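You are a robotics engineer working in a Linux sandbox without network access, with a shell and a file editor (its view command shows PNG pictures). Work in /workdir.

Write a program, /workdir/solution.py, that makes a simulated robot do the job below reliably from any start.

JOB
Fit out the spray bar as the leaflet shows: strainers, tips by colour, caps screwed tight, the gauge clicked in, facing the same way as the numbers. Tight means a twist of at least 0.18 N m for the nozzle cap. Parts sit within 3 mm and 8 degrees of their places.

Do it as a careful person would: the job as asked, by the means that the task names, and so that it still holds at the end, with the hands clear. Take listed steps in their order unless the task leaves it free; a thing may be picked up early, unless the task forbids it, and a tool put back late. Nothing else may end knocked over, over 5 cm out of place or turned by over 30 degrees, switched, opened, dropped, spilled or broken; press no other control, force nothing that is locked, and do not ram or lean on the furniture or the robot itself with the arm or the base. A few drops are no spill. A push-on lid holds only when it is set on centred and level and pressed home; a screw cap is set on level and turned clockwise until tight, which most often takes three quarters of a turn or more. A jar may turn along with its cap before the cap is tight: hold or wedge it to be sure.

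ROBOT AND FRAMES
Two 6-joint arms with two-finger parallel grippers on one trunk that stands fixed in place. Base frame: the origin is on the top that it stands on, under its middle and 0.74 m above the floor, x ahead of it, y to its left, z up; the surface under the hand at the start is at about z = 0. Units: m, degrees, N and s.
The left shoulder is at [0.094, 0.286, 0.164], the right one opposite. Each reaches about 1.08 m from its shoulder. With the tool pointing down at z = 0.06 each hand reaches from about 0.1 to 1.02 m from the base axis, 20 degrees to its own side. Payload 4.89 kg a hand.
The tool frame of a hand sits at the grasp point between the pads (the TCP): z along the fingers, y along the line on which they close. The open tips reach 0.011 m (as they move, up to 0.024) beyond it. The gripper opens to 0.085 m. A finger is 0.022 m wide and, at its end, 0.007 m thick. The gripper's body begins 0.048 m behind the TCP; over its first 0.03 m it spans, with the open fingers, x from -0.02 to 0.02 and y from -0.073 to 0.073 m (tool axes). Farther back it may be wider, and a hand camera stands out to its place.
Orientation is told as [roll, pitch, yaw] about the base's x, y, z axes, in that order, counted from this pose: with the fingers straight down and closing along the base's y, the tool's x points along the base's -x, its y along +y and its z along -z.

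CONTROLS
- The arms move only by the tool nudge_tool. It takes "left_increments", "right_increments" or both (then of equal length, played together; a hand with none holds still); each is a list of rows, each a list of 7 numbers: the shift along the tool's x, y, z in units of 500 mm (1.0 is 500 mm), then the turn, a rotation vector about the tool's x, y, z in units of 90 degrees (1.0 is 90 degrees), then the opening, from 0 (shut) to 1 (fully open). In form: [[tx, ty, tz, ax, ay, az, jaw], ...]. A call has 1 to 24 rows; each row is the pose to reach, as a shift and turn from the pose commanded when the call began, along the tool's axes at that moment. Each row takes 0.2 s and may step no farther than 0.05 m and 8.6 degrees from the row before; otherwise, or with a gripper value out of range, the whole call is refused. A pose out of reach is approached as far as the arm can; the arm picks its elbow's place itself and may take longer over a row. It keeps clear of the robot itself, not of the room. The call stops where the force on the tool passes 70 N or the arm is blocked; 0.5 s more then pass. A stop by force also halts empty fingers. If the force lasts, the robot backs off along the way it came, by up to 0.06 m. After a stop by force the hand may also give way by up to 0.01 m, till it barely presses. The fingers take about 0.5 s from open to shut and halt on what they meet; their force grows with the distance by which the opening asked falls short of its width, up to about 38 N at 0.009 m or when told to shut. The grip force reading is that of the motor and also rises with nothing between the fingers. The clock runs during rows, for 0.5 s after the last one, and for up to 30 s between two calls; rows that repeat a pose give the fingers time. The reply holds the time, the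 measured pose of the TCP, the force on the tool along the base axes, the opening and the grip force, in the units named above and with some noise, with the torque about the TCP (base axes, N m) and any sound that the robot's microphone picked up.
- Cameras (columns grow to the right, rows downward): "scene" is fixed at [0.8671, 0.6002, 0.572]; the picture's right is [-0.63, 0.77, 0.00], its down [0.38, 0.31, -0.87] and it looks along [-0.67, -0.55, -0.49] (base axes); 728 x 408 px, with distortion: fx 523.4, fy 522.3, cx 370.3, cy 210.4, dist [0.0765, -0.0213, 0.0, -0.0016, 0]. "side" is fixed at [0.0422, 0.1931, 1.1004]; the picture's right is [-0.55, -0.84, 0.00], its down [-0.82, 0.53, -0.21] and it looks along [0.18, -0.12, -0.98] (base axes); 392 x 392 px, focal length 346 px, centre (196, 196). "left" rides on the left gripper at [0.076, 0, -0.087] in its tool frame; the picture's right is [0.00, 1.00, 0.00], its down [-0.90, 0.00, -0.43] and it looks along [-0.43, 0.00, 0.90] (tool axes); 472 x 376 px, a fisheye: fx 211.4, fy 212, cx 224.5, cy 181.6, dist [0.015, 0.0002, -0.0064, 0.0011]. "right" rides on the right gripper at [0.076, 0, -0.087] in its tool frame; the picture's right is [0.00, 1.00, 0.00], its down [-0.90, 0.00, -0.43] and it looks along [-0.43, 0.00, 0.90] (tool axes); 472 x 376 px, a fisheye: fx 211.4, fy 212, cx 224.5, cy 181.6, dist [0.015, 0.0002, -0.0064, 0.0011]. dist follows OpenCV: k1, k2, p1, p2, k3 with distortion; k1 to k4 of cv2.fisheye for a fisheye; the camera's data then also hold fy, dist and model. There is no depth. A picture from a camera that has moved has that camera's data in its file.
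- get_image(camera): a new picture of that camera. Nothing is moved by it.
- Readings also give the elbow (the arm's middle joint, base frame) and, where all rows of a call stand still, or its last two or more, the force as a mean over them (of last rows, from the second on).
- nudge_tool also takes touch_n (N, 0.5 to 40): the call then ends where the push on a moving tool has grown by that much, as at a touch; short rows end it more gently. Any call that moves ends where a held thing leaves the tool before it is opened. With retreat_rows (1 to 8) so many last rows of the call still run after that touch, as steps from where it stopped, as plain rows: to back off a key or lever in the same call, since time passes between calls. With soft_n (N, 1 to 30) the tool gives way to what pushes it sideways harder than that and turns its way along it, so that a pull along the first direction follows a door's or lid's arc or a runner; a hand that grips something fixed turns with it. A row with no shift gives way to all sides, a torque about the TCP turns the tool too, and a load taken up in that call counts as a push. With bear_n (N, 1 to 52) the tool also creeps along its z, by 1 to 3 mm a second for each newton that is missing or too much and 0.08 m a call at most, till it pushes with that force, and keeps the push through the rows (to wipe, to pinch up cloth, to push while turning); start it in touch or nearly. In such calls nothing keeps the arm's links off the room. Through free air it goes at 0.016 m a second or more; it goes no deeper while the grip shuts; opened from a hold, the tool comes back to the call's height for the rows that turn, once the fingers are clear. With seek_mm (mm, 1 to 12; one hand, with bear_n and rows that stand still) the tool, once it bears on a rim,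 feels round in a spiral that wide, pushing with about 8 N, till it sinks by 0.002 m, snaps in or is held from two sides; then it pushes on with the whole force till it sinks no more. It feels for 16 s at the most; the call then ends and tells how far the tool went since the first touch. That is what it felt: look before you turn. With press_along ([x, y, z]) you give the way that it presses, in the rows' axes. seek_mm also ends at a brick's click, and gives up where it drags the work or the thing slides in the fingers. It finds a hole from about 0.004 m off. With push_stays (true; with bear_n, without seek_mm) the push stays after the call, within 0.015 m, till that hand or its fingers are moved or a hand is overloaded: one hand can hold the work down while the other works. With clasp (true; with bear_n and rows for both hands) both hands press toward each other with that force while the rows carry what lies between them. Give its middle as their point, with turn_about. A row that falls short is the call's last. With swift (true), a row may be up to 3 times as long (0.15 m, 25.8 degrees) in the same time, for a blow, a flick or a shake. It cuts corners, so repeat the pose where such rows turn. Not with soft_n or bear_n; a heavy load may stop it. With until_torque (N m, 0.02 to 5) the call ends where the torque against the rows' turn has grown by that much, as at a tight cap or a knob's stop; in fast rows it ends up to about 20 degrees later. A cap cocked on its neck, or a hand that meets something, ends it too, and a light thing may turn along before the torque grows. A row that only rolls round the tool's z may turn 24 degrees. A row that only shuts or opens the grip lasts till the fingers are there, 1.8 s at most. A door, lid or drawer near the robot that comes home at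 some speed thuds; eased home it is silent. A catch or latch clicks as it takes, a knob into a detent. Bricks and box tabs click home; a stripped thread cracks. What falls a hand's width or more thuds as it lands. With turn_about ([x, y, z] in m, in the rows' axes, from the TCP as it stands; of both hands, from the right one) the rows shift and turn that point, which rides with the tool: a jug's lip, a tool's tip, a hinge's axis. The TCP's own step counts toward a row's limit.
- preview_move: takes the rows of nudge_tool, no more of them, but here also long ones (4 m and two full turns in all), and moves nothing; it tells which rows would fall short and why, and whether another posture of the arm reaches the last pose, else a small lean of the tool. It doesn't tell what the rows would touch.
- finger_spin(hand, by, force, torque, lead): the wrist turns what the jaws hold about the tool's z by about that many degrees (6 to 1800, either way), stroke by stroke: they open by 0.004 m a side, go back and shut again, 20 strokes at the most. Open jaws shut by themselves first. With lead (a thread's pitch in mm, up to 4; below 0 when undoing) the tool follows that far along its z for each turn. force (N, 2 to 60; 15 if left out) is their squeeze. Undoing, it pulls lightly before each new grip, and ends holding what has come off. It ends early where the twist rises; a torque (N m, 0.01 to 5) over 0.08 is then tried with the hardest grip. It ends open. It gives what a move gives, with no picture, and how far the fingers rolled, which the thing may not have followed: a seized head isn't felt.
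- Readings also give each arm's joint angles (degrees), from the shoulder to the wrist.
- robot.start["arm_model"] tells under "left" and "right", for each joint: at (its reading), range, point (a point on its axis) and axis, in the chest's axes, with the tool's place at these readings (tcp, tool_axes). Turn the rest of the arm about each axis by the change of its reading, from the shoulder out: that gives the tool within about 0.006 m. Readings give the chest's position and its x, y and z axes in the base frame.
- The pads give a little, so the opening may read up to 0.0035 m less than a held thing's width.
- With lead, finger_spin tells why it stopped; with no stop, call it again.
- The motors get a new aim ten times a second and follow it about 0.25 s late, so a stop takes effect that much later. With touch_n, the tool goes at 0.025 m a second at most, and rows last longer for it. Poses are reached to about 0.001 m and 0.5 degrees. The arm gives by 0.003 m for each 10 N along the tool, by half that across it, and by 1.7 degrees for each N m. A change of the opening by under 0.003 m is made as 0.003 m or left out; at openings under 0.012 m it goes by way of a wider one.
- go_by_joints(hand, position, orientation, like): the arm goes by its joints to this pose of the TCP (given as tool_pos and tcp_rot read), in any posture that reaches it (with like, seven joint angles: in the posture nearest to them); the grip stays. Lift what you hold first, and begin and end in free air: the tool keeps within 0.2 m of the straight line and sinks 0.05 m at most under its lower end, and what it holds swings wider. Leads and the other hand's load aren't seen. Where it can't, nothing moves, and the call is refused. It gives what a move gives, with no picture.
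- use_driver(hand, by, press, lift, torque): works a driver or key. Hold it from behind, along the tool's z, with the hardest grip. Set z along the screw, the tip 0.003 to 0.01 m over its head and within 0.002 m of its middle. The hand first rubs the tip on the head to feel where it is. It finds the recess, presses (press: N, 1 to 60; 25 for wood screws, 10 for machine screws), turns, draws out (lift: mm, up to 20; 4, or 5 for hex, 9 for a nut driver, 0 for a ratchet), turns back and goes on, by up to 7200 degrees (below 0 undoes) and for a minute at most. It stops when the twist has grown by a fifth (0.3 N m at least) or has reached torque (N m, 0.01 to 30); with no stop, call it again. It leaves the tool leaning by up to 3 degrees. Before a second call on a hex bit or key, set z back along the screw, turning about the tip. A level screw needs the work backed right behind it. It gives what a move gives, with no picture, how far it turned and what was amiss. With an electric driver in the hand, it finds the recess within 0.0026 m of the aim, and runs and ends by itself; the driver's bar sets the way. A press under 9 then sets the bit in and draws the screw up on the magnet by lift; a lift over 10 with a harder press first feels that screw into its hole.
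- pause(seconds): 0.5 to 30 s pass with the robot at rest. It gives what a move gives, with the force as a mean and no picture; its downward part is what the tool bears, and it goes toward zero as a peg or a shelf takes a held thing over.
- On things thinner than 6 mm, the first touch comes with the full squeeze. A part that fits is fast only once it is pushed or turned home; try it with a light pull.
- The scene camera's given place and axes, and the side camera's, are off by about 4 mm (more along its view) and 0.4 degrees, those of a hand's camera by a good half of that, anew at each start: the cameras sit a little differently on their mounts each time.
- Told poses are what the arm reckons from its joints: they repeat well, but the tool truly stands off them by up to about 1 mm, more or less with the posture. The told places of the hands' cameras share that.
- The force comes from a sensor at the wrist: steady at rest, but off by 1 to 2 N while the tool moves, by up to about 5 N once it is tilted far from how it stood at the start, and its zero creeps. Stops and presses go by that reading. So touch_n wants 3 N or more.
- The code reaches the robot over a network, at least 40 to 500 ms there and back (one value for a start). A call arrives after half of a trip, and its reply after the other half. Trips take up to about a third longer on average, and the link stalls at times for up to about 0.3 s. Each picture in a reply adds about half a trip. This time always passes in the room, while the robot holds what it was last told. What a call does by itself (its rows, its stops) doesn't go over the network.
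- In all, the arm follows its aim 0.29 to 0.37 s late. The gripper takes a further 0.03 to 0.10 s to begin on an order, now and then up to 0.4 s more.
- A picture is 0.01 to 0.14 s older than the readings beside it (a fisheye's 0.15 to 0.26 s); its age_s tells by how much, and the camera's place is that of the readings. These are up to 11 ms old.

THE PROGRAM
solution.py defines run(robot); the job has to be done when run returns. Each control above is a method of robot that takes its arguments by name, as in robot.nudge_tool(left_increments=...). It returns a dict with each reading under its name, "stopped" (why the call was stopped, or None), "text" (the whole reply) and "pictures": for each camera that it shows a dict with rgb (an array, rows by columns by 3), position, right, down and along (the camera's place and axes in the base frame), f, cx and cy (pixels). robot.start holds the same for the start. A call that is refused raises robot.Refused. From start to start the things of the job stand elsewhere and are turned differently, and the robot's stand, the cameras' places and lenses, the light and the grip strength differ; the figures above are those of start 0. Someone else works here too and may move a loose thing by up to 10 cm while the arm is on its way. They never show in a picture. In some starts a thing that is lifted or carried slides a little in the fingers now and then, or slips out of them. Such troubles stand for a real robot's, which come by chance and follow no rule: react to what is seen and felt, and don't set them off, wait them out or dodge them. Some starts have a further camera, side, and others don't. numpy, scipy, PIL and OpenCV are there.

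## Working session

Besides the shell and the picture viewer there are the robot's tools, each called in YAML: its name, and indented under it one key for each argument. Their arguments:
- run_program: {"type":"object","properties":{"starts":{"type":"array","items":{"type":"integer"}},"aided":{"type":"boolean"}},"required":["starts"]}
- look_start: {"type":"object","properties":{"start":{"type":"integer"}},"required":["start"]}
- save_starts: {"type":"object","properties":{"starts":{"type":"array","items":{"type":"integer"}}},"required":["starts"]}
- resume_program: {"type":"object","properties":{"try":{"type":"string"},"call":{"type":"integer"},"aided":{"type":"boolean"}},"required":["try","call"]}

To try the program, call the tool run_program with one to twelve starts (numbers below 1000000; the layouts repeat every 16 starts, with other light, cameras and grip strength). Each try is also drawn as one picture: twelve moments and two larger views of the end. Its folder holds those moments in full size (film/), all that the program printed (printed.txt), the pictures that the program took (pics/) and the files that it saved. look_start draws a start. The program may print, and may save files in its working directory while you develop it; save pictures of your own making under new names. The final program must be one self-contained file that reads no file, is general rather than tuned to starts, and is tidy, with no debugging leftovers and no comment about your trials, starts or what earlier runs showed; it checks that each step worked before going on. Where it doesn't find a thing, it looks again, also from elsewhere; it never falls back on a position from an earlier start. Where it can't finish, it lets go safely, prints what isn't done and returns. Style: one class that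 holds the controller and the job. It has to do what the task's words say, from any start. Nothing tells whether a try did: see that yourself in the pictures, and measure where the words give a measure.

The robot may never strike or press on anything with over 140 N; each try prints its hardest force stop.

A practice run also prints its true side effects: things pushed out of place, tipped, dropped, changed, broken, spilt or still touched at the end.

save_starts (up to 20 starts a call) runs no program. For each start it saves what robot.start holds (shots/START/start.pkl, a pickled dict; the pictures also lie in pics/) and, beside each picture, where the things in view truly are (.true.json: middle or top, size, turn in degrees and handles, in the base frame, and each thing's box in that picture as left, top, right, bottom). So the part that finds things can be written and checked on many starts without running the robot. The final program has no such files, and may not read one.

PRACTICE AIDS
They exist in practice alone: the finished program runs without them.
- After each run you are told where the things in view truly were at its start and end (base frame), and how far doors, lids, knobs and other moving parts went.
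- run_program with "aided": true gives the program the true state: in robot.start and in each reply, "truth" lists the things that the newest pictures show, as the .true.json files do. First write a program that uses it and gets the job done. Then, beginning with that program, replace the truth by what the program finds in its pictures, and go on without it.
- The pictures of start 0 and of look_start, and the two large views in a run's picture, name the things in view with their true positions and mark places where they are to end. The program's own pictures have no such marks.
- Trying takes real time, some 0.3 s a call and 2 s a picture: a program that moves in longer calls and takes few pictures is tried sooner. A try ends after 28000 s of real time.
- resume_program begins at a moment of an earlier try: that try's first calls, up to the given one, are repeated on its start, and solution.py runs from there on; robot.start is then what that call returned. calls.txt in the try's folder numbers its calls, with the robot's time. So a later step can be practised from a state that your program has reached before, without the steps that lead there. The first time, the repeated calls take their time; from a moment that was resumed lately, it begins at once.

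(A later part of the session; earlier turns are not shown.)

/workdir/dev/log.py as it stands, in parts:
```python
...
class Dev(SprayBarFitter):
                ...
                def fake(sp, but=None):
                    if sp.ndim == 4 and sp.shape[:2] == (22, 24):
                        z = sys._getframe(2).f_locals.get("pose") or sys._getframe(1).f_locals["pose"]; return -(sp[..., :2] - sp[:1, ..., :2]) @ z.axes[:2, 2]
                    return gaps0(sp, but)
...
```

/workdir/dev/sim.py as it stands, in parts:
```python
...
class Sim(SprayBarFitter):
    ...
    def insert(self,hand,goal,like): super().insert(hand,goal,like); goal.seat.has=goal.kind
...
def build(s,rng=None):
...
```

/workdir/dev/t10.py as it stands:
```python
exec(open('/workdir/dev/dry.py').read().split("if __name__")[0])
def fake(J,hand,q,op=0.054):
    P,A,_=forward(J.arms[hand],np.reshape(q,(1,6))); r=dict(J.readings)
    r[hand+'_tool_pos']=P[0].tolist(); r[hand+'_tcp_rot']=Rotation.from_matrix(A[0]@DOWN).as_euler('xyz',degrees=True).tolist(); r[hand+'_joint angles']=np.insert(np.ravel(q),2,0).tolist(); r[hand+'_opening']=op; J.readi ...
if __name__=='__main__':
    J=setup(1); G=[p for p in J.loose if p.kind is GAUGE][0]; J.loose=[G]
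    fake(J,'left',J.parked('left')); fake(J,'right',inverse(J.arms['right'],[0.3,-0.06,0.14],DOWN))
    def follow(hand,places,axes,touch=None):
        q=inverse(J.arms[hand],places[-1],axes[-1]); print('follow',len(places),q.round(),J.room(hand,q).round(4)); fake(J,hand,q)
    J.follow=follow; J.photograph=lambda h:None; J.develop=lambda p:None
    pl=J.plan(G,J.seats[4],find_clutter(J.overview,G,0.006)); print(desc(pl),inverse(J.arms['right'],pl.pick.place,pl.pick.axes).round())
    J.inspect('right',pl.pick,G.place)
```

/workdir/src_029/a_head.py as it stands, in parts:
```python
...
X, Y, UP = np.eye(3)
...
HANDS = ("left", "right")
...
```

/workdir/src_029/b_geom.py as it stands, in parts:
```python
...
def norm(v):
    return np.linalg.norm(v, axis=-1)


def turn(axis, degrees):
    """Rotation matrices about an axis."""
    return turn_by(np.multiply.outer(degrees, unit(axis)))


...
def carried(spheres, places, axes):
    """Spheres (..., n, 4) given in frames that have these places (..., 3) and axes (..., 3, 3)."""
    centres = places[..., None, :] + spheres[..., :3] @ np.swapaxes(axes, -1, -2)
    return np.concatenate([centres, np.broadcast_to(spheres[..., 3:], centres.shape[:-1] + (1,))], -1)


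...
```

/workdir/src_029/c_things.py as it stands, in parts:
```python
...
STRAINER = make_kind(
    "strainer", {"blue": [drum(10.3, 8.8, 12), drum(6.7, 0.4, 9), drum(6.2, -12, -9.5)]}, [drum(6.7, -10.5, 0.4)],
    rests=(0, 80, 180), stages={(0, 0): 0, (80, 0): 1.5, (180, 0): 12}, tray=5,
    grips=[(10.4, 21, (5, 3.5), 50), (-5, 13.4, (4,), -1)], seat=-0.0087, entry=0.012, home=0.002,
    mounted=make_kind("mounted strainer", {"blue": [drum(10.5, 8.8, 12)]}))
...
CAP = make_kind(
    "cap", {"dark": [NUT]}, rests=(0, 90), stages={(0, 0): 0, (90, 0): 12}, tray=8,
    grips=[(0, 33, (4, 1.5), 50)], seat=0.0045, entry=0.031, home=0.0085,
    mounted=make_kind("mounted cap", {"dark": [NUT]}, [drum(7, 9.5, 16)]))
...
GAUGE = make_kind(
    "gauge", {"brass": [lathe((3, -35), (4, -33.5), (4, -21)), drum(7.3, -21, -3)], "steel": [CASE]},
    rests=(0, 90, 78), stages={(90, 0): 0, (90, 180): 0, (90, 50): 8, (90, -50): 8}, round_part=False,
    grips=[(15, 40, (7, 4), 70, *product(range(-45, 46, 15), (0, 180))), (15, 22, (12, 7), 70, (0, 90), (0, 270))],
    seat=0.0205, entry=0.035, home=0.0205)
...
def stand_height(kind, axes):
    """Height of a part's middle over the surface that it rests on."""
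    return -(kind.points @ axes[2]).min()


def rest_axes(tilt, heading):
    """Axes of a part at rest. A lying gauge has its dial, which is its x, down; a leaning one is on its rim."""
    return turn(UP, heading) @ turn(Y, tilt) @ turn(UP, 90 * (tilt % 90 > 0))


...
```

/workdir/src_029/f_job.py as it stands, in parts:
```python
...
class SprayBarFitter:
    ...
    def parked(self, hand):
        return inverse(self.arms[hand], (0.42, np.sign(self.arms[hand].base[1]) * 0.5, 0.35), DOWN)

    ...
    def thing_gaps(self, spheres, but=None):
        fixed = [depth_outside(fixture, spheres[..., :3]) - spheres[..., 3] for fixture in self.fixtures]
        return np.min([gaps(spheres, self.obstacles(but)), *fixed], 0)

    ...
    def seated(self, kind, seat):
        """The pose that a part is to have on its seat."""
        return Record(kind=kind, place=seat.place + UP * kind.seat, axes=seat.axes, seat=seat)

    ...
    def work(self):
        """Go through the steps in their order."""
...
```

View /workdir/v/ends.png

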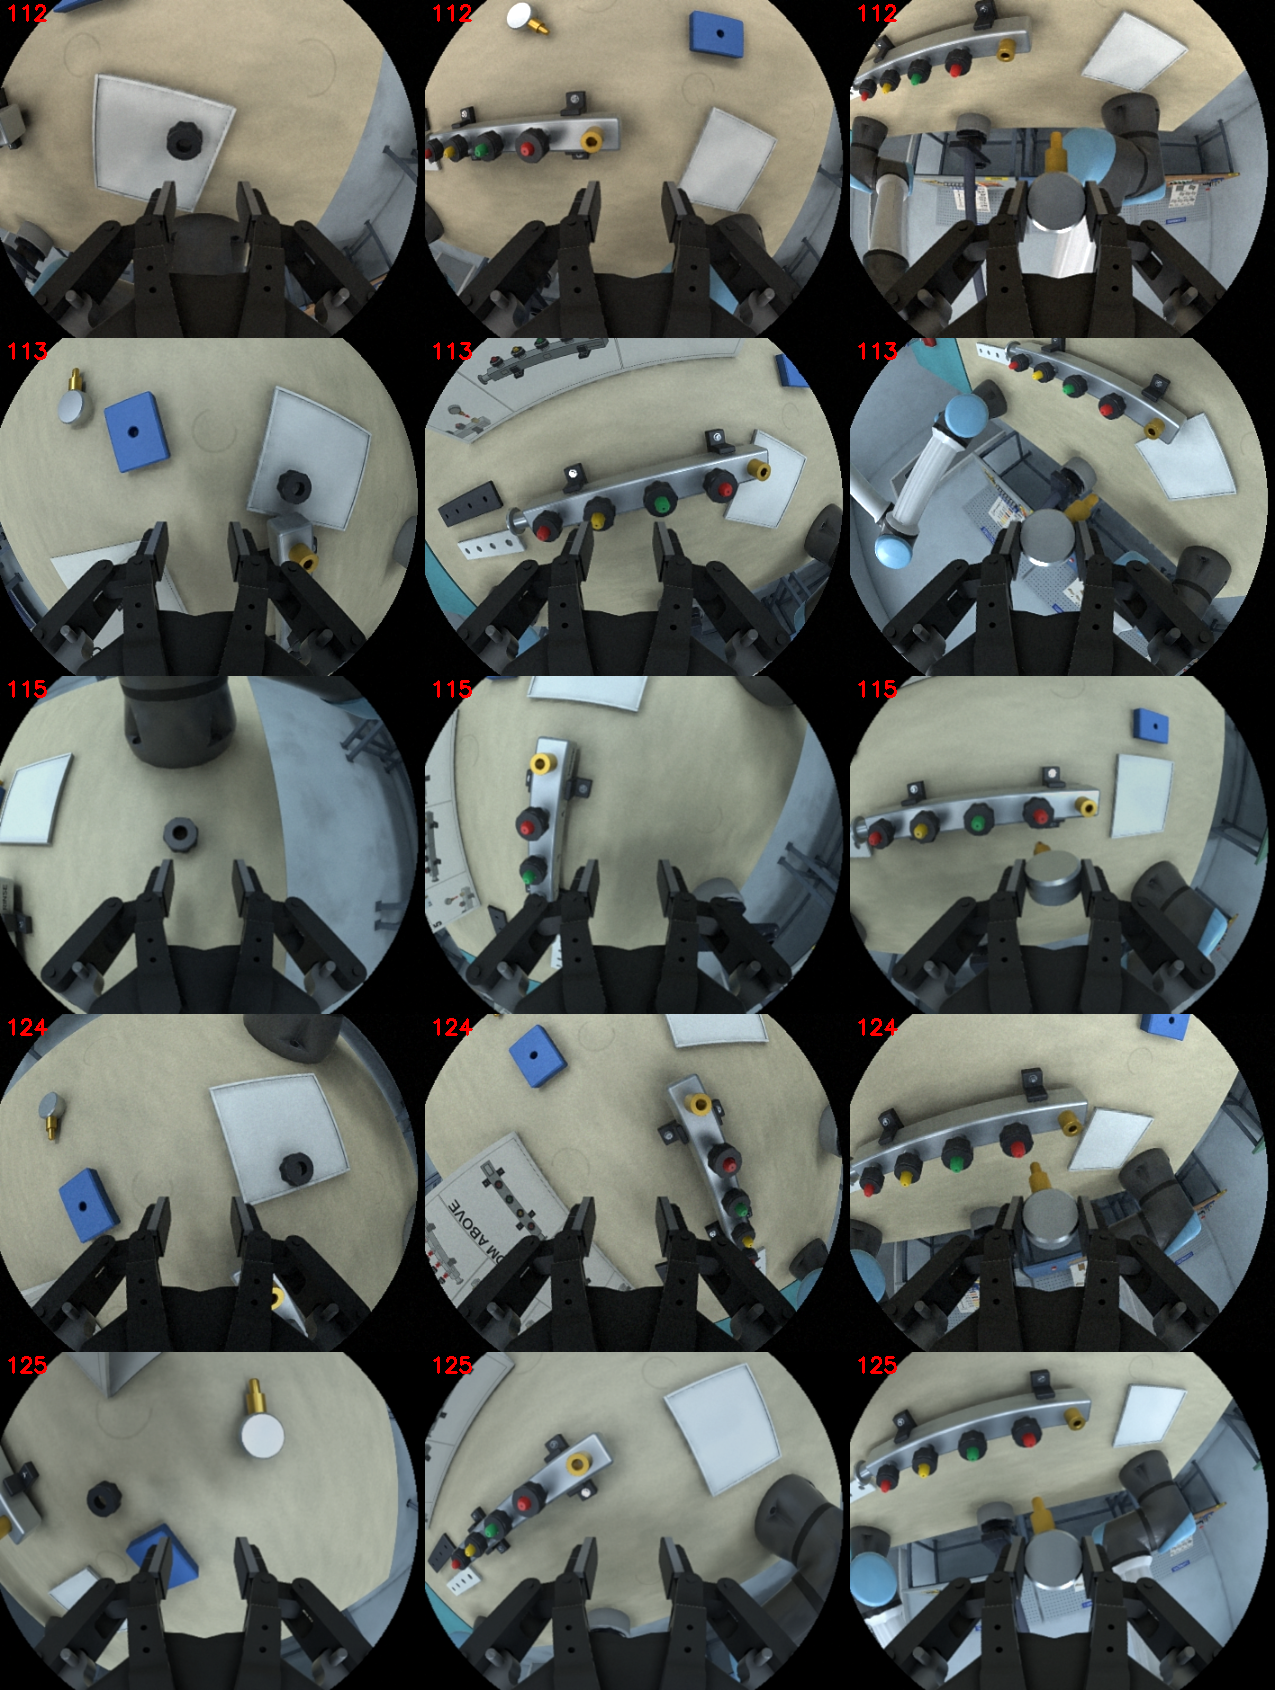

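```bash
cd /workdir; cat src/b_geom.py src/d_cam.py
```

```text
# ---------------------------------------------------------------- geometry

def unit(v):
    v = np.asarray(v, float)
    return v / (np.linalg.norm(v, axis=-1, keepdims=True) + 1e-12)


def norm(v):
    return np.linalg.norm(v, axis=-1)


def turn(axis, degrees):
    """Rotation matrices about an axis."""
    return turn_by(np.multiply.outer(degrees, unit(axis)))


def turn_by(vector):
    """Rotation matrices for rotation vectors."""
    return Rotation.from_rotvec(vector, degrees=True).as_matrix()


def rotation_vector(matrix):
    return Rotation.from_matrix(matrix).as_rotvec(degrees=True)


def angle(a, b):
    return np.degrees(np.arccos(np.clip((unit(a) * unit(b)).sum(-1), -1, 1)))


def frame(z, y=None):
    """Right-handed axes (as columns) with this z, and y as near as possible to the given one."""
    z = unit(z)
    if y is None:
        y = Y if abs(z[1]) < 0.9 else X
    x = unit(np.cross(y, z))
    return np.array([x, np.cross(z, x), z]).T


def box(low, high):
    return np.array(list(product(*zip(low, high))), float)


def beads(a, b, count, radius):
    """Spheres (x, y, z, r) in a row from a to b; a and b may be arrays of points."""
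    a, b = np.asarray(a, float)[..., None, :], np.asarray(b, float)[..., None, :]
    centres = a + (b - a) * np.linspace(0, 1, count)[:, None]
    return np.concatenate([centres, np.full(centres.shape[:-1] + (1,), radius)], -1)


def gaps(spheres, others):
    """Distance from each of spheres (..., n, 4) to the nearest of others (..., m, 4)."""
    a, b = spheres[..., :3], others[..., :3]
    squares = (a * a).sum(-1)[..., None] + (b * b).sum(-1)[..., None, :] - 2 * a @ np.swapaxes(b, -1, -2)
    return (np.sqrt(np.maximum(squares, 0)) - others[..., None, :, 3]).min(-1) - spheres[..., 3]


def carried(spheres, places, axes):
    """Spheres (..., n, 4) given in frames that have these places (..., 3) and axes (..., 3, 3)."""
    centres = places[..., None, :] + spheres[..., :3] @ np.swapaxes(axes, -1, -2)
    return np.concatenate([centres, np.broadcast_to(spheres[..., 3:], centres.shape[:-1] + (1,))], -1)


def solid(corners, margin=0.0):
    """The bounding planes (normal, offset) of the convex body with these corners, grown by a margin."""
    return np.unique(ConvexHull(corners).equations.round(6), axis=0) - [0, 0, 0, margin]


def depth_outside(planes, points):
    return (points @ planes[:, :3].T + planes[:, 3]).max(-1)


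# ---------------------------------------------------------------- arm and gripper

def read_arm(model, chest):
    """Link lengths of a six-joint arm whose second, third and fourth axes are parallel."""
    point, axis = np.array(model["point"]) + chest, np.array(model["axis"])
    side = np.sign(axis[0, 2])
    across = axis[1] * side
    wrist = point[5] + axis[5] * ((point[6] - point[5]) @ axis[5])
    limits = np.array(model["range"])[[0, 1, 3, 4, 5, 6]] + [4, -4]
    limits[2] = 20, 157   # elbow: neither stretched nor folded up
    limits[4] = 20, 160   # wrist: clear of its singular postures
    return Record(base=point[0], side=side, limits=limits,
                  shoulder=(point[1] - point[0]) @ across, offset=(wrist - point[0]) @ across,
                  upper=norm(np.cross(point[3] - point[1], across)),
                  fore=norm(np.cross(point[4] - point[3], across)),
                  link=norm(wrist - point[5]), tool=norm(model["tcp"] + chest - wrist))


def inverse(arm, places, axes):
    """Joint angles (n, 6) for tool poses; NaN where out of reach."""
    mirror = np.array([1, arm.side, 1])
    axes = np.reshape(axes, (-1, 3, 3))
    x, z = axes[..., 0] * mirror, axes[..., 2] * mirror
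    wrist = (np.reshape(places, (-1, 3)) - arm.base) * mirror - arm.tool * z
    with np.errstate(invalid="ignore", divide="ignore"):
        q1 = np.arctan2(wrist[:, 1], wrist[:, 0]) - np.arcsin(arm.offset / norm(wrist[:, :2]))
        ahead = np.stack([np.cos(q1), np.sin(q1), 0 * q1], 1)
        across = np.cross(UP, ahead)
        link = unit(np.cross(z, across))
        hub = wrist - arm.link * link
        out, high = (hub * ahead).sum(1), hub[:, 2]
        q3 = np.arccos((out ** 2 + high ** 2 - arm.upper ** 2 - arm.fore ** 2) / (2 * arm.upper * arm.fore))
        q2 = np.arctan2(out, high) - np.arctan2(arm.fore * np.sin(q3), arm.upper + arm.fore * np.cos(q3))
        q4 = q2 + q3 + np.arctan2(link[:, 2], (link * ahead).sum(1))
        q5 = np.arccos((z * across).sum(1))
        q6 = np.arctan2(-(x * np.cross(z, link)).sum(1), -(x * link).sum(1))
    return np.degrees(np.stack([q1, q2, q3, q4, q5, q6], 1))


def joint_room(arm, joints):
    """Degrees to the nearest limit of any joint; negative past it and out of reach."""
    return np.nan_to_num(np.minimum(joints - arm.limits[:, 0], arm.limits[:, 1] - joints).min(-1), nan=-180)


def forward(arm, joints):
    """Tool places, tool axes and the corners of the arm's skeleton for joint angles (n, 6)."""
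    q1, q2, q3, q4, q5, q6 = np.radians(joints).T[..., None]
    mirror = np.array([1, arm.side, 1])
    ahead = np.concatenate([np.cos(q1), np.sin(q1), 0 * q1], 1)
    across = np.cross(UP, ahead)
    elbow = arm.upper * (ahead * np.sin(q2) + UP * np.cos(q2))
    hub = elbow + arm.fore * (ahead * np.sin(q2 + q3) + UP * np.cos(q2 + q3))
    link = ahead * np.cos(q2 + q3 - q4) - UP * np.sin(q2 + q3 - q4)
    z = across * np.cos(q5) + np.cross(across, link) * np.sin(q5)
    x = -link * np.cos(q6) - np.cross(z, link) * np.sin(q6)
    bend = hub + arm.offset * across
    wrist = bend + arm.link * link
    corners = [0 * hub, arm.shoulder * across, elbow + arm.shoulder * across, elbow, hub, bend, wrist]
    skeleton = np.stack(corners, 1) * mirror + arm.base
    x, z = x * mirror, z * mirror
    return skeleton[:, -1] + arm.tool * z, np.stack([x, np.cross(z, x), z], -1), skeleton


def fingertip(opening):
    """How far the fingertips reach beyond the TCP: they swing forward as they close."""
    return np.sqrt(0.0572 ** 2 - (opening / 2 - 0.005) ** 2) - 0.0331


def gripper_pieces(opening):
    """Corners of convex shapes that hide what the gripper hides, in the tool frame."""
    tip, half = fingertip(opening), opening / 2
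    pad = box((-0.0115, half - 0.0003, tip - 0.04), (0.0115, half + 0.008, tip))
    back = np.vstack([box((-0.012, half + 0.004, tip - 0.007), (0.012, half + 0.011, tip - 0.006)),
                      box((-0.014, half + 0.004, tip - 0.04), (0.014, half + 0.026, tip - 0.035))])
    links = np.vstack([box((-0.015, half - 0.002, tip - 0.045), (0.015, half + 0.04, tip - 0.04)),
                       box((-0.022, 0.004, -0.07), (0.022, 0.08, -0.05))])
    body = box((-0.023, -0.1, -0.14), (0.023, 0.1, -0.046))
    return [body] + [piece * [1, side, 1] for piece in (pad, back, links) for side in (1, -1)]


def hand_spheres(opening):
    """Spheres that cover the gripper, its camera and the wrist, in the tool frame; fingers first."""
    tip, half = fingertip(opening) / MM, opening / 2 / MM
    finger = [(x, half + 3.5, tip - 2.7, 3.5) for x in (-8.3, 0, 8.3)]
    finger += [(x, half + 7, tip - back, 7) for x in (-4.5, 4.5) for back in (11, 22)]
    finger += [(0, half + 7, tip - 33, 11), (0, half + 13, tip - 48, 16),
               (0, 37 + 0.55 * half, tip - 74, 19), (0, 56, tip - 102, 20)]
    body = [(0, 0, -72, 26), (81, 0, -103, 27), (-43, 0, -98, 23), (-43, 0, -125, 23)]
    body += [(0, 0, -back, 41) for back in (100, 130, 165, 200, 250)]
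    return np.array(finger + [(x, -y, z, r) for x, y, z, r in finger] + body) * MM


def arm_spheres(arm, joints, shape):
    """Spheres of (hand and wrist, forearm and the motors' ends, column and upper arm); shape is the hand's."""
    places, axes, skeleton = forward(arm, joints)
    base, shoulder, upper, elbow, hub, bend, wrist = np.swapaxes(skeleton, 0, 1)
    motors = [beads(a + 0.03 * unit(a - b), a, 1, 0.05) for a, b in ((hub, bend), (bend, wrist), (wrist, places))]
    groups = ([carried(shape, places, axes), beads(hub, bend, 4, 0.042), beads(bend, wrist, 3, 0.042)],
              [beads(elbow, hub, 10, 0.04), beads(upper, elbow, 4, 0.058), *motors],
              [beads(base - 0.15 * UP, base - 0.13 * UP, 2, 0.073), beads(base - 0.1 * UP, base + 0.02 * UP, 5, 0.06),
               beads(base, shoulder * 1.2 - base * 0.2, 6, 0.06), beads(shoulder, upper, 12, 0.05)])
    return [np.concatenate(group, 1) for group in groups]


def pace(arm, corners):
    """Postures along straight lines in joint space, one row of a move apart, resting at each corner."""
    path = []
    for a, b in zip(corners, corners[1:]):
        shares = np.linspace(0, 1, 40)
        places, axes, _ = forward(arm, a + np.outer(shares, b - a))
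        turns = norm(rotation_vector(np.swapaxes(axes[:-1], 1, 2) @ axes[1:]))
        rows = np.cumsum([0, *np.maximum(norm(np.diff(places, axis=0)) / 0.038, turns / 7)])
        if rows[-1] > 0:
            path.extend(a + np.outer(np.interp(np.linspace(0, rows[-1], int(rows[-1]) + 2), rows, shares), b - a))
    return np.array(path or corners)


@cache
def working_shape(width):
    """The hand's spheres as it comes over a part of this width, and those of its fingertips once they hold it."""
    return np.vstack([hand_spheres(width + 2 * PLAY), hand_spheres(width)[[0, 2, 11, 13]]])


# ---------------------------------------------------------------- pictures

def project(shot, points):
    """Pixels (column, row) of points in a fisheye picture."""
    local = (points - shot.eye) @ shot.axes
    radius = norm(local[..., :2]) + 1e-12
    theta = np.arctan2(radius, local[..., 2])
    bent = theta * np.polyval(shot.lens.bend, np.minimum(theta, 1.3) ** 2)
    return local[..., :2] * (bent / radius)[..., None] * shot.lens.focal + shot.lens.centre


def make_lens(picture):
    """A fisheye's figures, with the line of sight of each pixel in the camera's axes."""
    rows, columns = picture["rgb"].shape[:2]
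    lens = Record(focal=np.array([picture["f"], picture["fy"]]), centre=np.array([picture["cx"], picture["cy"]]),
                  bend=[*picture["dist"][::-1], 1.0])
    flat = (np.moveaxis(np.mgrid[:rows, :columns][::-1], 0, -1) - lens.centre) / lens.focal
    bent = theta = norm(flat) + 1e-12
    for _ in range(5):
        theta = bent / np.polyval(lens.bend, np.minimum(theta, 1.3) ** 2)
    lens.sight = np.dstack([flat * (np.sin(theta) / bent)[..., None], np.cos(theta)])
    lens.outside = bent > 1.09
    return lens


def solid_distance(shot, planes):
    """For each pixel, the distance to a convex body; infinite where its line of sight misses."""
    rate = shot.sight @ planes[:, :3].T.astype(np.float32)
    cut = -(planes[:, :3] @ shot.eye + planes[:, 3]).astype(np.float32) / np.where(rate == 0, 1e-9, rate)
    enter, leave = np.where(rate < 0, cut, 0).max(-1), np.where(rate >= 0, cut, np.inf).min(-1)
    return np.where(enter < leave, enter, np.inf)


def sphere_distance(shot, spheres):
    """For each pixel, about the distance to the nearest of these spheres; infinite where it sees none."""
    canvas = np.full(shot.sight.shape[:2], np.inf, np.float32)
    offsets = spheres[:, :3] - shot.eye
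    for k in np.argsort(-norm(offsets)):
        far, radius = norm(offsets[k]), spheres[k, 3]
        if radius < 0.95 * far and angle(offsets[k], shot.axes[:, 2]) < 65 + np.degrees(np.arcsin(radius / far)):
            rim = CIRCLE * np.tan(np.arcsin(radius / far)) + UP
            corners = project(shot, shot.eye + rim @ frame(offsets[k]).T)
            cv2.fillPoly(canvas, [corners.round().astype(np.int32)], float(far))
    return canvas


def silhouette(shot, part, margin):
    """The pixels that a part covers, with a margin round it."""
    canvas = np.zeros(shot.sight.shape[:2], np.uint8)
    for _, piece in part.kind.pieces:
        cv2.fillConvexPoly(canvas, cv2.convexHull(project(shot, placed(piece, part)).round().astype(np.int32)), 1)
    return distance_transform_edt(canvas == 0) <= margin / norm(part.place - shot.eye) * shot.lens.focal[0]


def ramp(value, none, full):
    return np.clip((value - none) / (full - none), 0, 1)


def sharpen(value, none, full):
    """0 where the value is under none and 1 where it is over full, with each edge half way up its step."""
    disc = cv2.getStructuringElement(cv2.MORPH_ELLIPSE, (5, 5))
    high, low = cv2.dilate(value, disc), cv2.erode(value, disc)
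    foot = np.minimum(low, none)
    edged = ramp(high, none, full) * ramp((value - foot) / (np.maximum(high, full) - foot), 0.15, 0.85)
    return np.maximum(edged, ramp(low, none, full))


def split_layers(rgb, table_colour):
    """How surely (0 to 1) each pixel shows each paint or the bare table, and the log of its brightness."""
    r, g, b = np.moveaxis(cv2.GaussianBlur(rgb.astype(np.float32), (0, 0), 0.5) / table_colour, 2, 0)

    def lead(strong, weak):
        return (strong - weak) / (strong + weak + 0.08)

    light, cool = (r + g + b) / 3, lead(b, r)
    warm, grey = np.maximum(lead(np.minimum(r, g), b), 0), ramp(np.abs(cool - 0.06), 0.26, 0.16)
    yellow, glare = sharpen(warm, 0.07, 0.15), ramp(np.maximum(rgb[..., 2] / 235, light / 1.4), 0.94, 1.06)
    return {"blue": sharpen(np.maximum(np.minimum(cool, 2.5 * lead(b, g)), 0.08), 0.2, 0.32),
            "red": sharpen(np.maximum(lead(r, g) - warm, 0), 0.07, 0.16),
            "green": sharpen(np.maximum(np.minimum(lead(g, r), 2.5 * lead(g, b) + 0.1), 0), 0.055, 0.12),
            "yellow": yellow, "brass": yellow,
            "dark": sharpen(0.6 - light + 2.6 * np.clip(cool, 0, 0.11), 0.15, 0.28) * grey,
            "steel": sharpen(np.maximum(cool, 0.08 * glare), 0.03, 0.06) * grey,
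            "bare": ramp(np.abs(cool), 0.06, 0.02), "log": np.log(light + 0.06)}


def sample(shot, layer, points):
    """Values of a layer at points in space; NaN outside the picture."""
    pixels = project(shot, points)
    return map_coordinates(layer, [pixels[..., 1], pixels[..., 0]], order=1, cval=np.nan)


def visible(shot, layer, hidden):
    """One of the picture's layers, with NaN where it is hidden."""
    return np.where(hidden, np.nan, shot.layers[layer])


def contrast(shot, layer, high, low, gain):
    """Mean evidence, from -1 to 1, that the layer is higher at the points high than at the points low."""
    step = gain * np.nan_to_num(sample(shot, layer, high) - sample(shot, layer, low))
    return np.mean(step / (1 + np.abs(step)), -1)


def climb(score, start, steps):
    """The parameters near start with the highest score, and that score; steps are their scales."""
    steps = np.asarray(steps, float)
    simplex = np.vstack([np.zeros(len(steps)), np.eye(len(steps))])
    best = minimize(lambda u: -score(start + u * steps), simplex[0], method="Nelder-Mead",
                    options={"initial_simplex": simplex, "xatol": 0.02, "fatol": 1e-5})
    return start + best.x * steps, -best.fun


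def coverage(patch, piece, swell):
    """How much (0 to 1) of each pixel of a patch a convex piece covers, when it is fattened by swell pixels."""
    corners = project(patch.shot, piece)
    a, b = unit(corners[-len(CIRCLE):].mean(0) - corners[:len(CIRCLE)].mean(0) + 1e-9)
    normals = CIRCLE[:, :2] @ [[a, b], [-b, a]]
    return 0.5 - 0.5 * np.tanh((patch.pixels @ normals.T - (corners @ normals.T).max(0)).max(1) - swell)


def gather(shots, kind, place, loose, margin=0.006, most=2000):
    """The pixels round a part in each picture, with what they show of its paints.

    A part that is held or mounted isn't hidden by the bar, and only its first paint can be trusted.
    """
    patches, paints = [], kind.paints[:None if loose else 1]
    for shot in shots:
        far = norm(place - shot.eye)
        near = shot.sight @ unit(place - shot.eye).astype(np.float32) > np.cos((kind.reach + margin) / far)
        shown = near & ~shot.hand
        for paint in paints:
            limit = np.inf if paint in ("dark", "steel") else far  # these look like the fixtures and the robot
            clear = shown & (shot.depth >= limit) if loose else shown
            rows, columns = np.argwhere(clear)[::1 + clear.sum() // most].T
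            if len(rows):
                patches.append(Record(shot=shot, paint=paint, pixels=np.stack([columns, rows], 1).astype(float),
                                      values=shot.layers[paint][rows, columns], missing=0.0, stray=0.0))
    return patches


def render(patches, part, swell=0.0):
    """What the patches would show of a part, and what they do show.

    Plain pieces may show the paint or not. Of the gauge's case only the top surely looks like steel,
    and as trays do so too, steel counts fully only close by. Each patch tells how much paint may be missing
    on the part, and how much may stray beside it.
    """
    pieces, model, seen = [(paint, placed(piece, part)) for paint, piece in part.kind.pieces], [], []
    for patch in patches:
        must, may, values = 0.0, 0.0, patch.values
        for paint, piece in sorted(pieces, key=lambda item: -norm(item[1].mean(0) - patch.shot.eye)):
            cover = coverage(patch, piece, swell)
            if paint in (patch.paint, None):
                may = np.maximum(may, cover)
            if paint == patch.paint == "steel":
                values = values * np.maximum(coverage(patch, piece, 8), 0.5)
                cover = coverage(patch, piece[piece[:, 2] > piece[:, 2].max() - 0.008], swell)
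            must = np.maximum(must, cover) if paint == patch.paint else np.minimum(must, 1 - cover)
        model.append(np.clip(values, must - patch.missing, may + patch.stray))
        seen.append(values)
    return np.concatenate(model), np.concatenate(seen)


def agreement(patches, part):
    """How well (0 to 1) a part in this pose accounts for the paint in the patches."""
    model, seen = render(patches, part) if patches else np.zeros((2, 1))
    return 2 * model @ seen / (model @ model + seen @ seen + 8)


def fit_pose(patches, guess, shifts, turns=(), pivot=np.zeros(3), swell=0.2):
    """The pose near guess that explains the patches best, with its match (0 to 1) and its misfit.

    shifts and turns are the ways in which the part may differ from the guess, each as long as its
    standard deviation; the turns are about the pivot, a point of the part. swell is the number of
    pixels by which blur may have fattened the outline.
    """
    if sum(len(patch.pixels) for patch in patches) < 30:
        return Record(kind=guess.kind, place=guess.place, axes=guess.axes, match=0.0, misfit=np.inf)
    shifts, turns = np.reshape(shifts, (-1, 3)), np.reshape(turns, (-1, 3))

    def pose(u):
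        axes = turn_by(u[1 + len(shifts):] @ turns) @ guess.axes
        place = guess.place + u[1:1 + len(shifts)] @ shifts + (guess.axes - axes) @ pivot
        return Record(kind=guess.kind, place=place, axes=axes)

    def errors(u):
        return np.concatenate([np.subtract(*render(patches, pose(u), swell * u[0])), u])

    start = np.zeros(1 + len(shifts) + len(turns))
    best = least_squares(errors, start, method="lm", xtol=1e-3, ftol=1e-3, max_nfev=150)
    part = pose(best.x)
    part.match, part.misfit = agreement(patches, part), 2 * best.cost
    return part


def rest_guesses(kind, tilt, spot, sight):
    """Poses at rest whose painted pieces have their middle on this line of sight."""
    for heading in range(0, 360 if tilt % 180 else 1 if kind.round else 180, 60 if kind.round else 30):
        axes = rest_axes(tilt, heading)
        rise = stand_height(kind, axes) + kind.tray / 2 + axes[2] @ kind.middle - spot[2]
        yield Record(kind=kind, place=spot + sight * rise / sight[2] - axes @ kind.middle, axes=axes)


def free_turns(kind, axes, tilt=3.0):
    """The turns of a part at rest: freely about the vertical, where that shows, and a little aslant."""
    return [X * tilt, Y * tilt] + ([] if kind.round and abs(axes[2, 2]) > 0.98 else [UP * 30])
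```

```bash
cd /workdir; cat src/e_find.py; python3 - <<'E'
import ast,re
s=open('solution.py').read(); t=ast.parse(s)
names=[n.name for n in ast.walk(t) if isinstance(n,(ast.FunctionDef,ast.ClassDef))]
for n in t.body:
    if isinstance(n,ast.Assign):
        names+=[x.id for g in n.targets for x in ast.walk(g) if isinstance(x,ast.Name)]
    if isinstance(n,(ast.Import,ast.ImportFrom)): names+=[a.asname or a.name for a in n.names]
print('unused',[n for n in names if len(re.findall(r'\b'+n+r'\b',s))<2])
E
```

```text
# ---------------------------------------------------------------- finding things

def level_grid(low, high, cell, height):
    xs, ys = np.arange(low[0], high[0], cell), np.arange(low[1], high[1], cell)
    return np.stack(np.meshgrid(xs, ys, [height], indexing="ij"), -1)[:, :, 0]


def read_grid(grid, values, points):
    """Values of a map at the cells under these points."""
    cells = (points[..., :2] - grid[0, 0, :2]) / (grid[1, 0, 0] - grid[0, 0, 0])
    return map_coordinates(values, [cells[..., 0], cells[..., 1]], order=1, mode="nearest")


def top_views(shots, layer, grid, loose=True):
    """A layer of each picture as it falls on a level grid; NaN where that isn't seen."""
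    return np.array([sample(shot, visible(shot, layer, shot.hand | (loose & np.isfinite(shot.depth))), grid)
                     for shot in shots])


def bare_views(shots, grid):
    """How surely each picture shows empty table on a level grid."""
    return top_views(shots, "bare", grid) * (1 - top_views(shots, "dark", grid))


def find_spots(shots, paint, radius, height, count, low=TABLE_LOW, high=TABLE_HIGH):
    """The points at this height that look most like the middle of a lone patch of a paint."""
    cell = 0.003
    grid = level_grid(low, high, cell, height)
    total, weight = 0.0, 0.0
    for view in top_views(shots, paint, grid):
        known = np.isfinite(view).astype(float)
        (core, cover), (wide, _) = [
            (blurred[..., 0] / (blurred[..., 1] + 1e-6), blurred[..., 1])
            for blurred in (cv2.GaussianBlur(np.dstack([np.nan_to_num(view), known]), (0, 0), scale * radius / cell)
                            for scale in (0.5, 1.4))]
        total, weight = total + cover * (core - 1.2 * wide), weight + cover
    score = total / (weight + 0.5)
    peaks = (score == maximum_filter(score, 7)) & (score > 0.03)
    return grid[peaks][np.argsort(-score[peaks])[:count]]


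def hover(part, tilt):
    """How far a part is above the table or, if it stands upright, above its tray."""
    foot = part.place[2] - stand_height(part.kind, part.axes)
    return min(foot, foot - (0 if tilt else part.kind.tray), key=abs)


def locate(shots, kind, spot, tilts):
    """The pose of a part that rests near a spot with one of these tilts."""
    sight = np.mean([unit(shot.eye - spot) / norm(shot.eye - spot) ** 2 for shot in shots], 0)
    patches = gather(shots, kind, spot, True, margin=0.024 if kind is GAUGE else 0.008, most=900)
    fits = []
    for tilt in tilts:
        for guess in sorted(rest_guesses(kind, tilt, spot, sight), key=lambda guess: -agreement(patches, guess))[:6]:
            part = fit_pose(patches, guess, np.eye(3) * 0.01, free_turns(kind, guess.axes, 1.0))
            foot, fallen = hover(part, tilt), (tilt if kind.round else tilt % 90) > 0
            oddness = min(foot / 0.0015, 0) ** 2 + np.clip(foot / 0.004, 0, 3.5) ** 2 + fallen
            part.tilt, part.cost = tilt, (part.misfit + 20) * (1 + 0.04 * oddness)
            fits.append(part)
    best = min(fits, key=lambda fit: fit.cost)
    patches = gather(shots, kind, best.place, True, margin=0.004)
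    part = fit_pose(patches, best, np.eye(3) * 0.003, free_turns(kind, best.axes, 2.0))
    if abs(angle(part.axes[:, 2], UP) - best.tilt) < 5:
        heading = part.axes[:, 2 if best.tilt % 180 else 0]
        axes = rest_axes(best.tilt, np.degrees(np.arctan2(heading[1], heading[0])))
        guess = Record(kind=kind, place=part.place, axes=axes)
        if (foot := hover(guess, best.tilt)) < 0.0045:
            guess.place = part.place - sight * foot / sight[2]
            part = fit_pose(patches, guess, np.diag([0.003, 0.003, 0.0002]), free_turns(kind, axes, 0.0)[2:])
    part.match = agreement(gather(shots, kind, part.place, True, margin=0.003 if kind is GAUGE else 0.012), part)
    return part


def brightness(shots, part, rings):
    """Log brightness at points of a part's face whose normal is its z, in the pictures that see that face."""
    facing = [shot for shot in shots if angle(shot.eye - part.place, part.axes[:, 2]) < 72]
    values = [sample(shot, visible(shot, "log", shot.hand), placed(rings, part)) for shot in facing]
    return [value for value in values if np.isfinite(value).all()]


def face_dial(shots, gauge):
    """Turn the gauge's pose so that its x leaves the dial, which is told from the back by its dark hub."""
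    rings = np.array([CIRCLE * radius + UP * 11 for radius in (0.7, 1.5, 2.5, 3.5, 6, 8)]) * MM
    evidence = 0.0
    for side in (1, -1):
        face = Record(place=placed(UP * 0.015, gauge), axes=frame(gauge.axes[:, 0] * side))
        for values in brightness(shots, face, rings):
            evidence += side * (min(np.median(values[4:]) - values[:4].min(), 0.36) - 0.18)
    if evidence < 0:
        gauge.axes = gauge.axes @ turn(UP, 180)


def find_clutter(shots, part, margin):
    """What lies round a part: the distances on a grid to the low things, and to the taller blue ones."""
    shots = [Record(**{**vars(shot), "hand": shot.hand | silhouette(shot, part, margin)}) for shot in shots]
    maps = []
    on_cap_tray = part.kind is CAP and part.place[2] > 0.014
    for height in (0.009 if on_cap_tray else 0.013, 0.022):
        grid = level_grid(part.place - 0.11, part.place + 0.11, 0.002, height)
        taken = top_views(shots, "blue", grid) if maps else 1 - bare_views(shots, grid)
        taken = binary_opening(np.fmin.reduce(taken) > 0.5, np.ones((3, 3)))
        taken[0, 0] = True
        maps.append((grid, distance_transform_edt(~taken) * 0.002 - 0.001))
    return maps


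def clutter_gaps(clutter, spheres):
    ways = [(read_grid(grid, distances, spheres), spheres[..., 2] - grid[0, 0, 2]) for grid, distances in clutter]
    return np.min([np.hypot(*np.maximum(way, 0)) for way in ways], 0) - spheres[..., 3]


def find_held(shots, hold):
    """Where a held part truly sits in the tool frame. What shows in one picture alone is background."""
    shot = shots[0]
    layers = {paint: np.min([other.layers[paint] for other in shots], 0) for paint in hold.kind.paints}
    view = Record(lens=shot.lens, eye=(shot.eye - shot.tool.place) @ shot.tool.axes, axes=CAMERA_AXES,
                  sight=shot.sight @ shot.tool.axes, hand=shot.fingers, layers=layers)
    patches = gather([view], hold.kind, hold.place, False, margin=0.008)
    for patch in patches:  # glare washes colours out, and the room behind a cap may be as dark as the cap
        patch.missing, patch.stray = (0.0, 1.0) if hold.kind is CAP else (1.0, 0.0)
    lengthwise = hold.axes[:, 2]
    ways = np.array([lengthwise * 0.004, np.cross(Y, lengthwise) * 0.0015, Y * 0.0003])
    turns = np.array([Y * 6, hold.axes[:, 0] * 4] if hold.kind is GAUGE else [Y * 3])
    firm, slid = [fit_pose(patches, hold, ways * share, turns * share, UP * hold.height, swell=1.0)
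                  for share in (0.15, 1)]
    return Record(**{**vars(hold), **vars(slid if slid.misfit < 0.7 * firm.misfit - 8 else firm)})


def find_upright(shots, kind, place, rise):
    """A part that stands upright on the bar near this place; rise is how unsure its height is."""
    guess = Record(kind=kind, place=place, axes=np.eye(3))
    for margin in (0.009, 0.004):
        patches = gather(shots, kind, guess.place, False, margin)
        guess.place = np.append(guess.place[:2], place[2])
        guess = fit_pose(patches, guess, np.diag([0.004, 0.004, rise]))
    return guess


def find_leaflet(shots):
    """The leaflet, by the patch of table that it covers."""
    grid = level_grid(TABLE_LOW, TABLE_HIGH, 0.004, 0.0)
    bare = np.nan_to_num(np.fmax.reduce(top_views(shots, "bare", grid)), nan=0.5)
    edge = [((0, y, 0), X) for y in np.linspace(-0.2, 0.2, 21)]
    edge += [((x, -0.21 * side, 0), Y * side) for x in np.linspace(0.012, 0.08, 6) for side in (1, -1)]
    points, inward = np.array(edge).swapaxes(0, 1)

    def score(poses):
        poses = np.reshape(poses, (-1, 3))
        axes, places = turn(UP, poses[:, 2]).swapaxes(1, 2), (poses * [1, 1, 0])[:, None]
        return sum(sign * read_grid(grid, bare, places + (points + inward * depth) @ axes).mean(1)
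                   for sign, depth in ((1, -0.006), (-0.5, 0.006), (-0.5, 0.06)))

    poses = np.array(list(product(np.arange(0.3, 0.66, 0.008), np.arange(-0.36, 0.36, 0.02), range(-45, 46, 3))))
    (x, y, yaw), match = climb(lambda pose: score(pose)[0], poses[score(poses).argmax()], (0.004, 0.01, 2))
    return Record(place=np.array([x, y, 0]), axes=turn(UP, yaw), match=match)


def find_bar(shots):
    """The bar, by its brass socket and the steel top with four necks that runs from it."""
    top, beside = [np.array([(x * side, y, 0.057) for y in np.linspace(0.02, 0.29, 28) for side in (1, -1)])
                   for x in (0.013, 0.024)]
    rims, holes = [np.vstack([CIRCLE * radius + (0, y, NECK_TOP) for y in NECK_PLACES]) for radius in (0.0091, 0.005)]
    bars = []
    for spot in find_spots(shots, "brass", 0.011, NECK_TOP - 0.006, 4):
        guess = Record(kind=SOCKET, place=spot * [1, 1, 0] + UP * NECK_TOP, axes=np.eye(3))
        socket = fit_pose(gather(shots, SOCKET, guess.place, True), guess, np.diag([0.005, 0.005, 0.001]))
        place, yaws = socket.place * [1, 1, 0], np.arange(0, 360, 0.25)
        turns = turn(UP, yaws).swapaxes(1, 2)
        steel, necks = [
            np.mean([contrast(shot, visible(shot, layer, shot.hand), place + high @ turns, place + low @ turns, 3)
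                     for shot in shots], 0) for layer, high, low in (("steel", top, beside), ("log", rims, holes))]
        best = (steel + 2 * necks).argmax()
        bars.append(Record(place=place, axes=turns[best].T, match=steel[best] * socket.match))
    return max(bars, key=lambda bar: bar.match, default=Record(match=0.0))


def find_rim(shots, guess):
    """The middle of an empty neck's bright rim near guess, and how clearly it shows."""
    logs = [(shot, visible(shot, "log", shot.hand)) for shot in shots]

    def score(places):
        places = places[..., None, :]
        return np.mean([contrast(shot, log, places + CIRCLE * 0.0091, places + CIRCLE * beside, 4)
                        for shot, log in logs for beside in (0.0068, 0.0068, 0.0111)], 0)

    places = guess + level_grid((-0.007, -0.007), (0.0071, 0.0071), 0.0007, 0.0).reshape(-1, 3)
    return climb(lambda place: score(place) - 0.01 * ((place[2] - guess[2]) / MM) ** 2,
                 places[score(places).argmax()], [0.0005] * 3)


def camera_offset(shots):
    """How far the camera stands off its assumed place, in the tool frame, going by the outline of the open pads."""
    tip, half = fingertip(shots[0].opening) - 0.0011, shots[0].opening / 2
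    runs = [((0.0105, half + 0.0015, tip), (0.0105, half + 0.0055, tip), (0.7, 0, 0.7), 8),
            ((0.0085, half, tip), (-0.0095, half, tip), (0.3, -0.9, 0.3), 8),
            ((-0.0115, half, tip - 0.004), (-0.0115, half, tip - 0.03), (-0.2, -1, -0.2), 8),
            ((0.0105, half + 0.007, tip - 0.002), (0.0105, half + 0.007, tip - 0.007), (0.2, 1, 0.2), 6)]
    edge = np.vstack([np.linspace(a, b, count) * [1, side, 1] for a, b, _, count in runs for side in (1, -1)])
    out = np.vstack([[unit(way) * [1, side, 1]] * count for _, _, way, count in runs for side in (1, -1)])
    lights = [(shot, np.exp(shot.layers["log"])) for shot in shots]

    def score(shifts, reach):
        outside, inside = [edge - shifts[..., None, :] + out * way for way in (reach, -reach)]
        return np.mean([contrast(shot, light, placed(outside, shot.tool), placed(inside, shot.tool), 1.5)
                        for shot, light in lights], 0)

    shifts = np.mgrid[-6:7, -6:7, -9:10].reshape(3, -1).T * 0.0015
    return climb(lambda shift: score(shift, 0.001), shifts[score(shifts, 0.0015).argmax()], [0.0005] * 3)[0]
unused ['__init__']
```

```bash
cd /workdir; cat > dev/t64.py <<'E'
# random single-part dry runs: a part anywhere in its usual region, taken all the way to its seat
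src=open('/workdir/dev/sim.py').read().split("if __name__=='__main__':")[0]; exec(src)
rng=np.random.default_rng(int(sys.argv[1])); N=int(sys.argv[2])
REG={'str':((0.0,0.42),(0.0,0.53)),'tip':((0.15,0.57),(0.03,0.55)),'cap':((0.03,0.5),(-0.57,-0.07)),'gau':((0.3,0.6),(-0.5,-0.06))}
for s in map(int,sys.argv[3:]):
    J=build(s); find_clutter=lambda *a:(); allp=list(J.loose); steps=list(J.steps); sp=[x.spheres for x in J.seats]; bad=0
    for n in range(N):
        k=rng.integers(13); step=steps[k]; kind=step.kind; key=[r for r in REG if r in kind.name][0]
        for x,q in zip(J.seats,sp): x.spheres=q; x.done=[]; x.doubtful=False; x.has=None
        for st in steps[:k]:
            g=J.seated(st.kind,J.seats[st.neck]); g.seat.spheres=np.vstack([g.seat.spheres,carried(st.kind.spheres,g.place,g.axes)])
        later={st.kind.name for st in steps[k+1:]}-{kind.name}
        J.loose=[p for p in allp if p.kind.name in later]
        while True:
            tilt=rng.choice(kind.rests[:3]) if kind is not GAUGE else 90
            if kind is CAP: tilt=0
            if kind is STRAINER and tilt==180: tilt=0
            ax=rest_axes(tilt,rng.uniform(0,360))
            if kind is GAUGE and rng.random()<.5: ax=ax@turn(UP,180)
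            pl=np.array([rng.uniform(*REG[key][0]),rng.uniform(*REG[key][1]),stand_height(kind,ax)])
            p=Record(kind=kind,place=pl,axes=ax,tries=0)
            gap=J.thing_gaps(carried(kind.spheres,pl,ax)).min(); base=min(norm((pl-a.base)[:2]) for a in J.arms.values())
            if gap>0.006 and base>0.135: break
        J.loose.insert(0,p); J.steps=[Record(**{**vars(step),'attempts':0})]; J.shunned=[]; J.regrips=0; J.notes=[]
        for h in HANDS: fake(J,h,J.parked(h),0.085); J.held[h]=None; J.engaged[h]=False; J.jaws[h]=0.085
        try: J.work(); ok=True
        except RuntimeError as e: ok=False
        notes=[x for x in J.notes if 'Trying' in x and 'test slip' not in x]
        if not ok or notes: print(s,'OK ' if ok else 'BAD',step.name,'t%d'%tilt,(pl*1e3).round().astype(int),'gap %.0f base %.0f'%(gap*1e3,base*1e3),len(notes),notes[0].split('again: ')[1] if notes else '',flush=True)
    print('done',s,N,flush=True)
E
export OMP_NUM_THREADS=1; nohup python3 dev/t64.py 1 60 0 1 2 3 4 5 6 7 > /tmp/m1.txt 2>&1 &
nohup python3 dev/t64.py 2 60 8 9 10 11 12 13 14 15 > /tmp/m2.txt 2>&1 &
sleep 150; cat /tmp/m1.txt /tmp/m2.txt
```

```text
done 0 60
Traceback (most recent call last):
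  File "/workdir/dev/t64.py", line 6, in <module>
    J=build(s); find_clutter=lambda *a:(); allp=list(J.loose); steps=list(J.steps); sp=[x.spheres for x in J.seats]; bad=0
  File "<string>", line 41, in build
  File "<string>", line 15, in setup
  File "<string>", line 794, in __init__
TypeError: 'types.SimpleNamespace' object is not subscriptable
8 OK  cap 2 t0 [  51 -259    9] gap 183 base 162 1 the left hand finds no clear way.
done 8 60
Traceback (most recent call last):
  File "/workdir/dev/t64.py", line 6, in <module>
    J=build(s); find_clutter=lambda *a:(); allp=list(J.loose); steps=list(J.steps); sp=[x.spheres for x in J.seats]; bad=0
  File "<string>", line 41, in build
  File "<string>", line 15, in setup
  File "<string>", line 794, in __init__
TypeError: 'types.SimpleNamespace' object is not subscriptable
```

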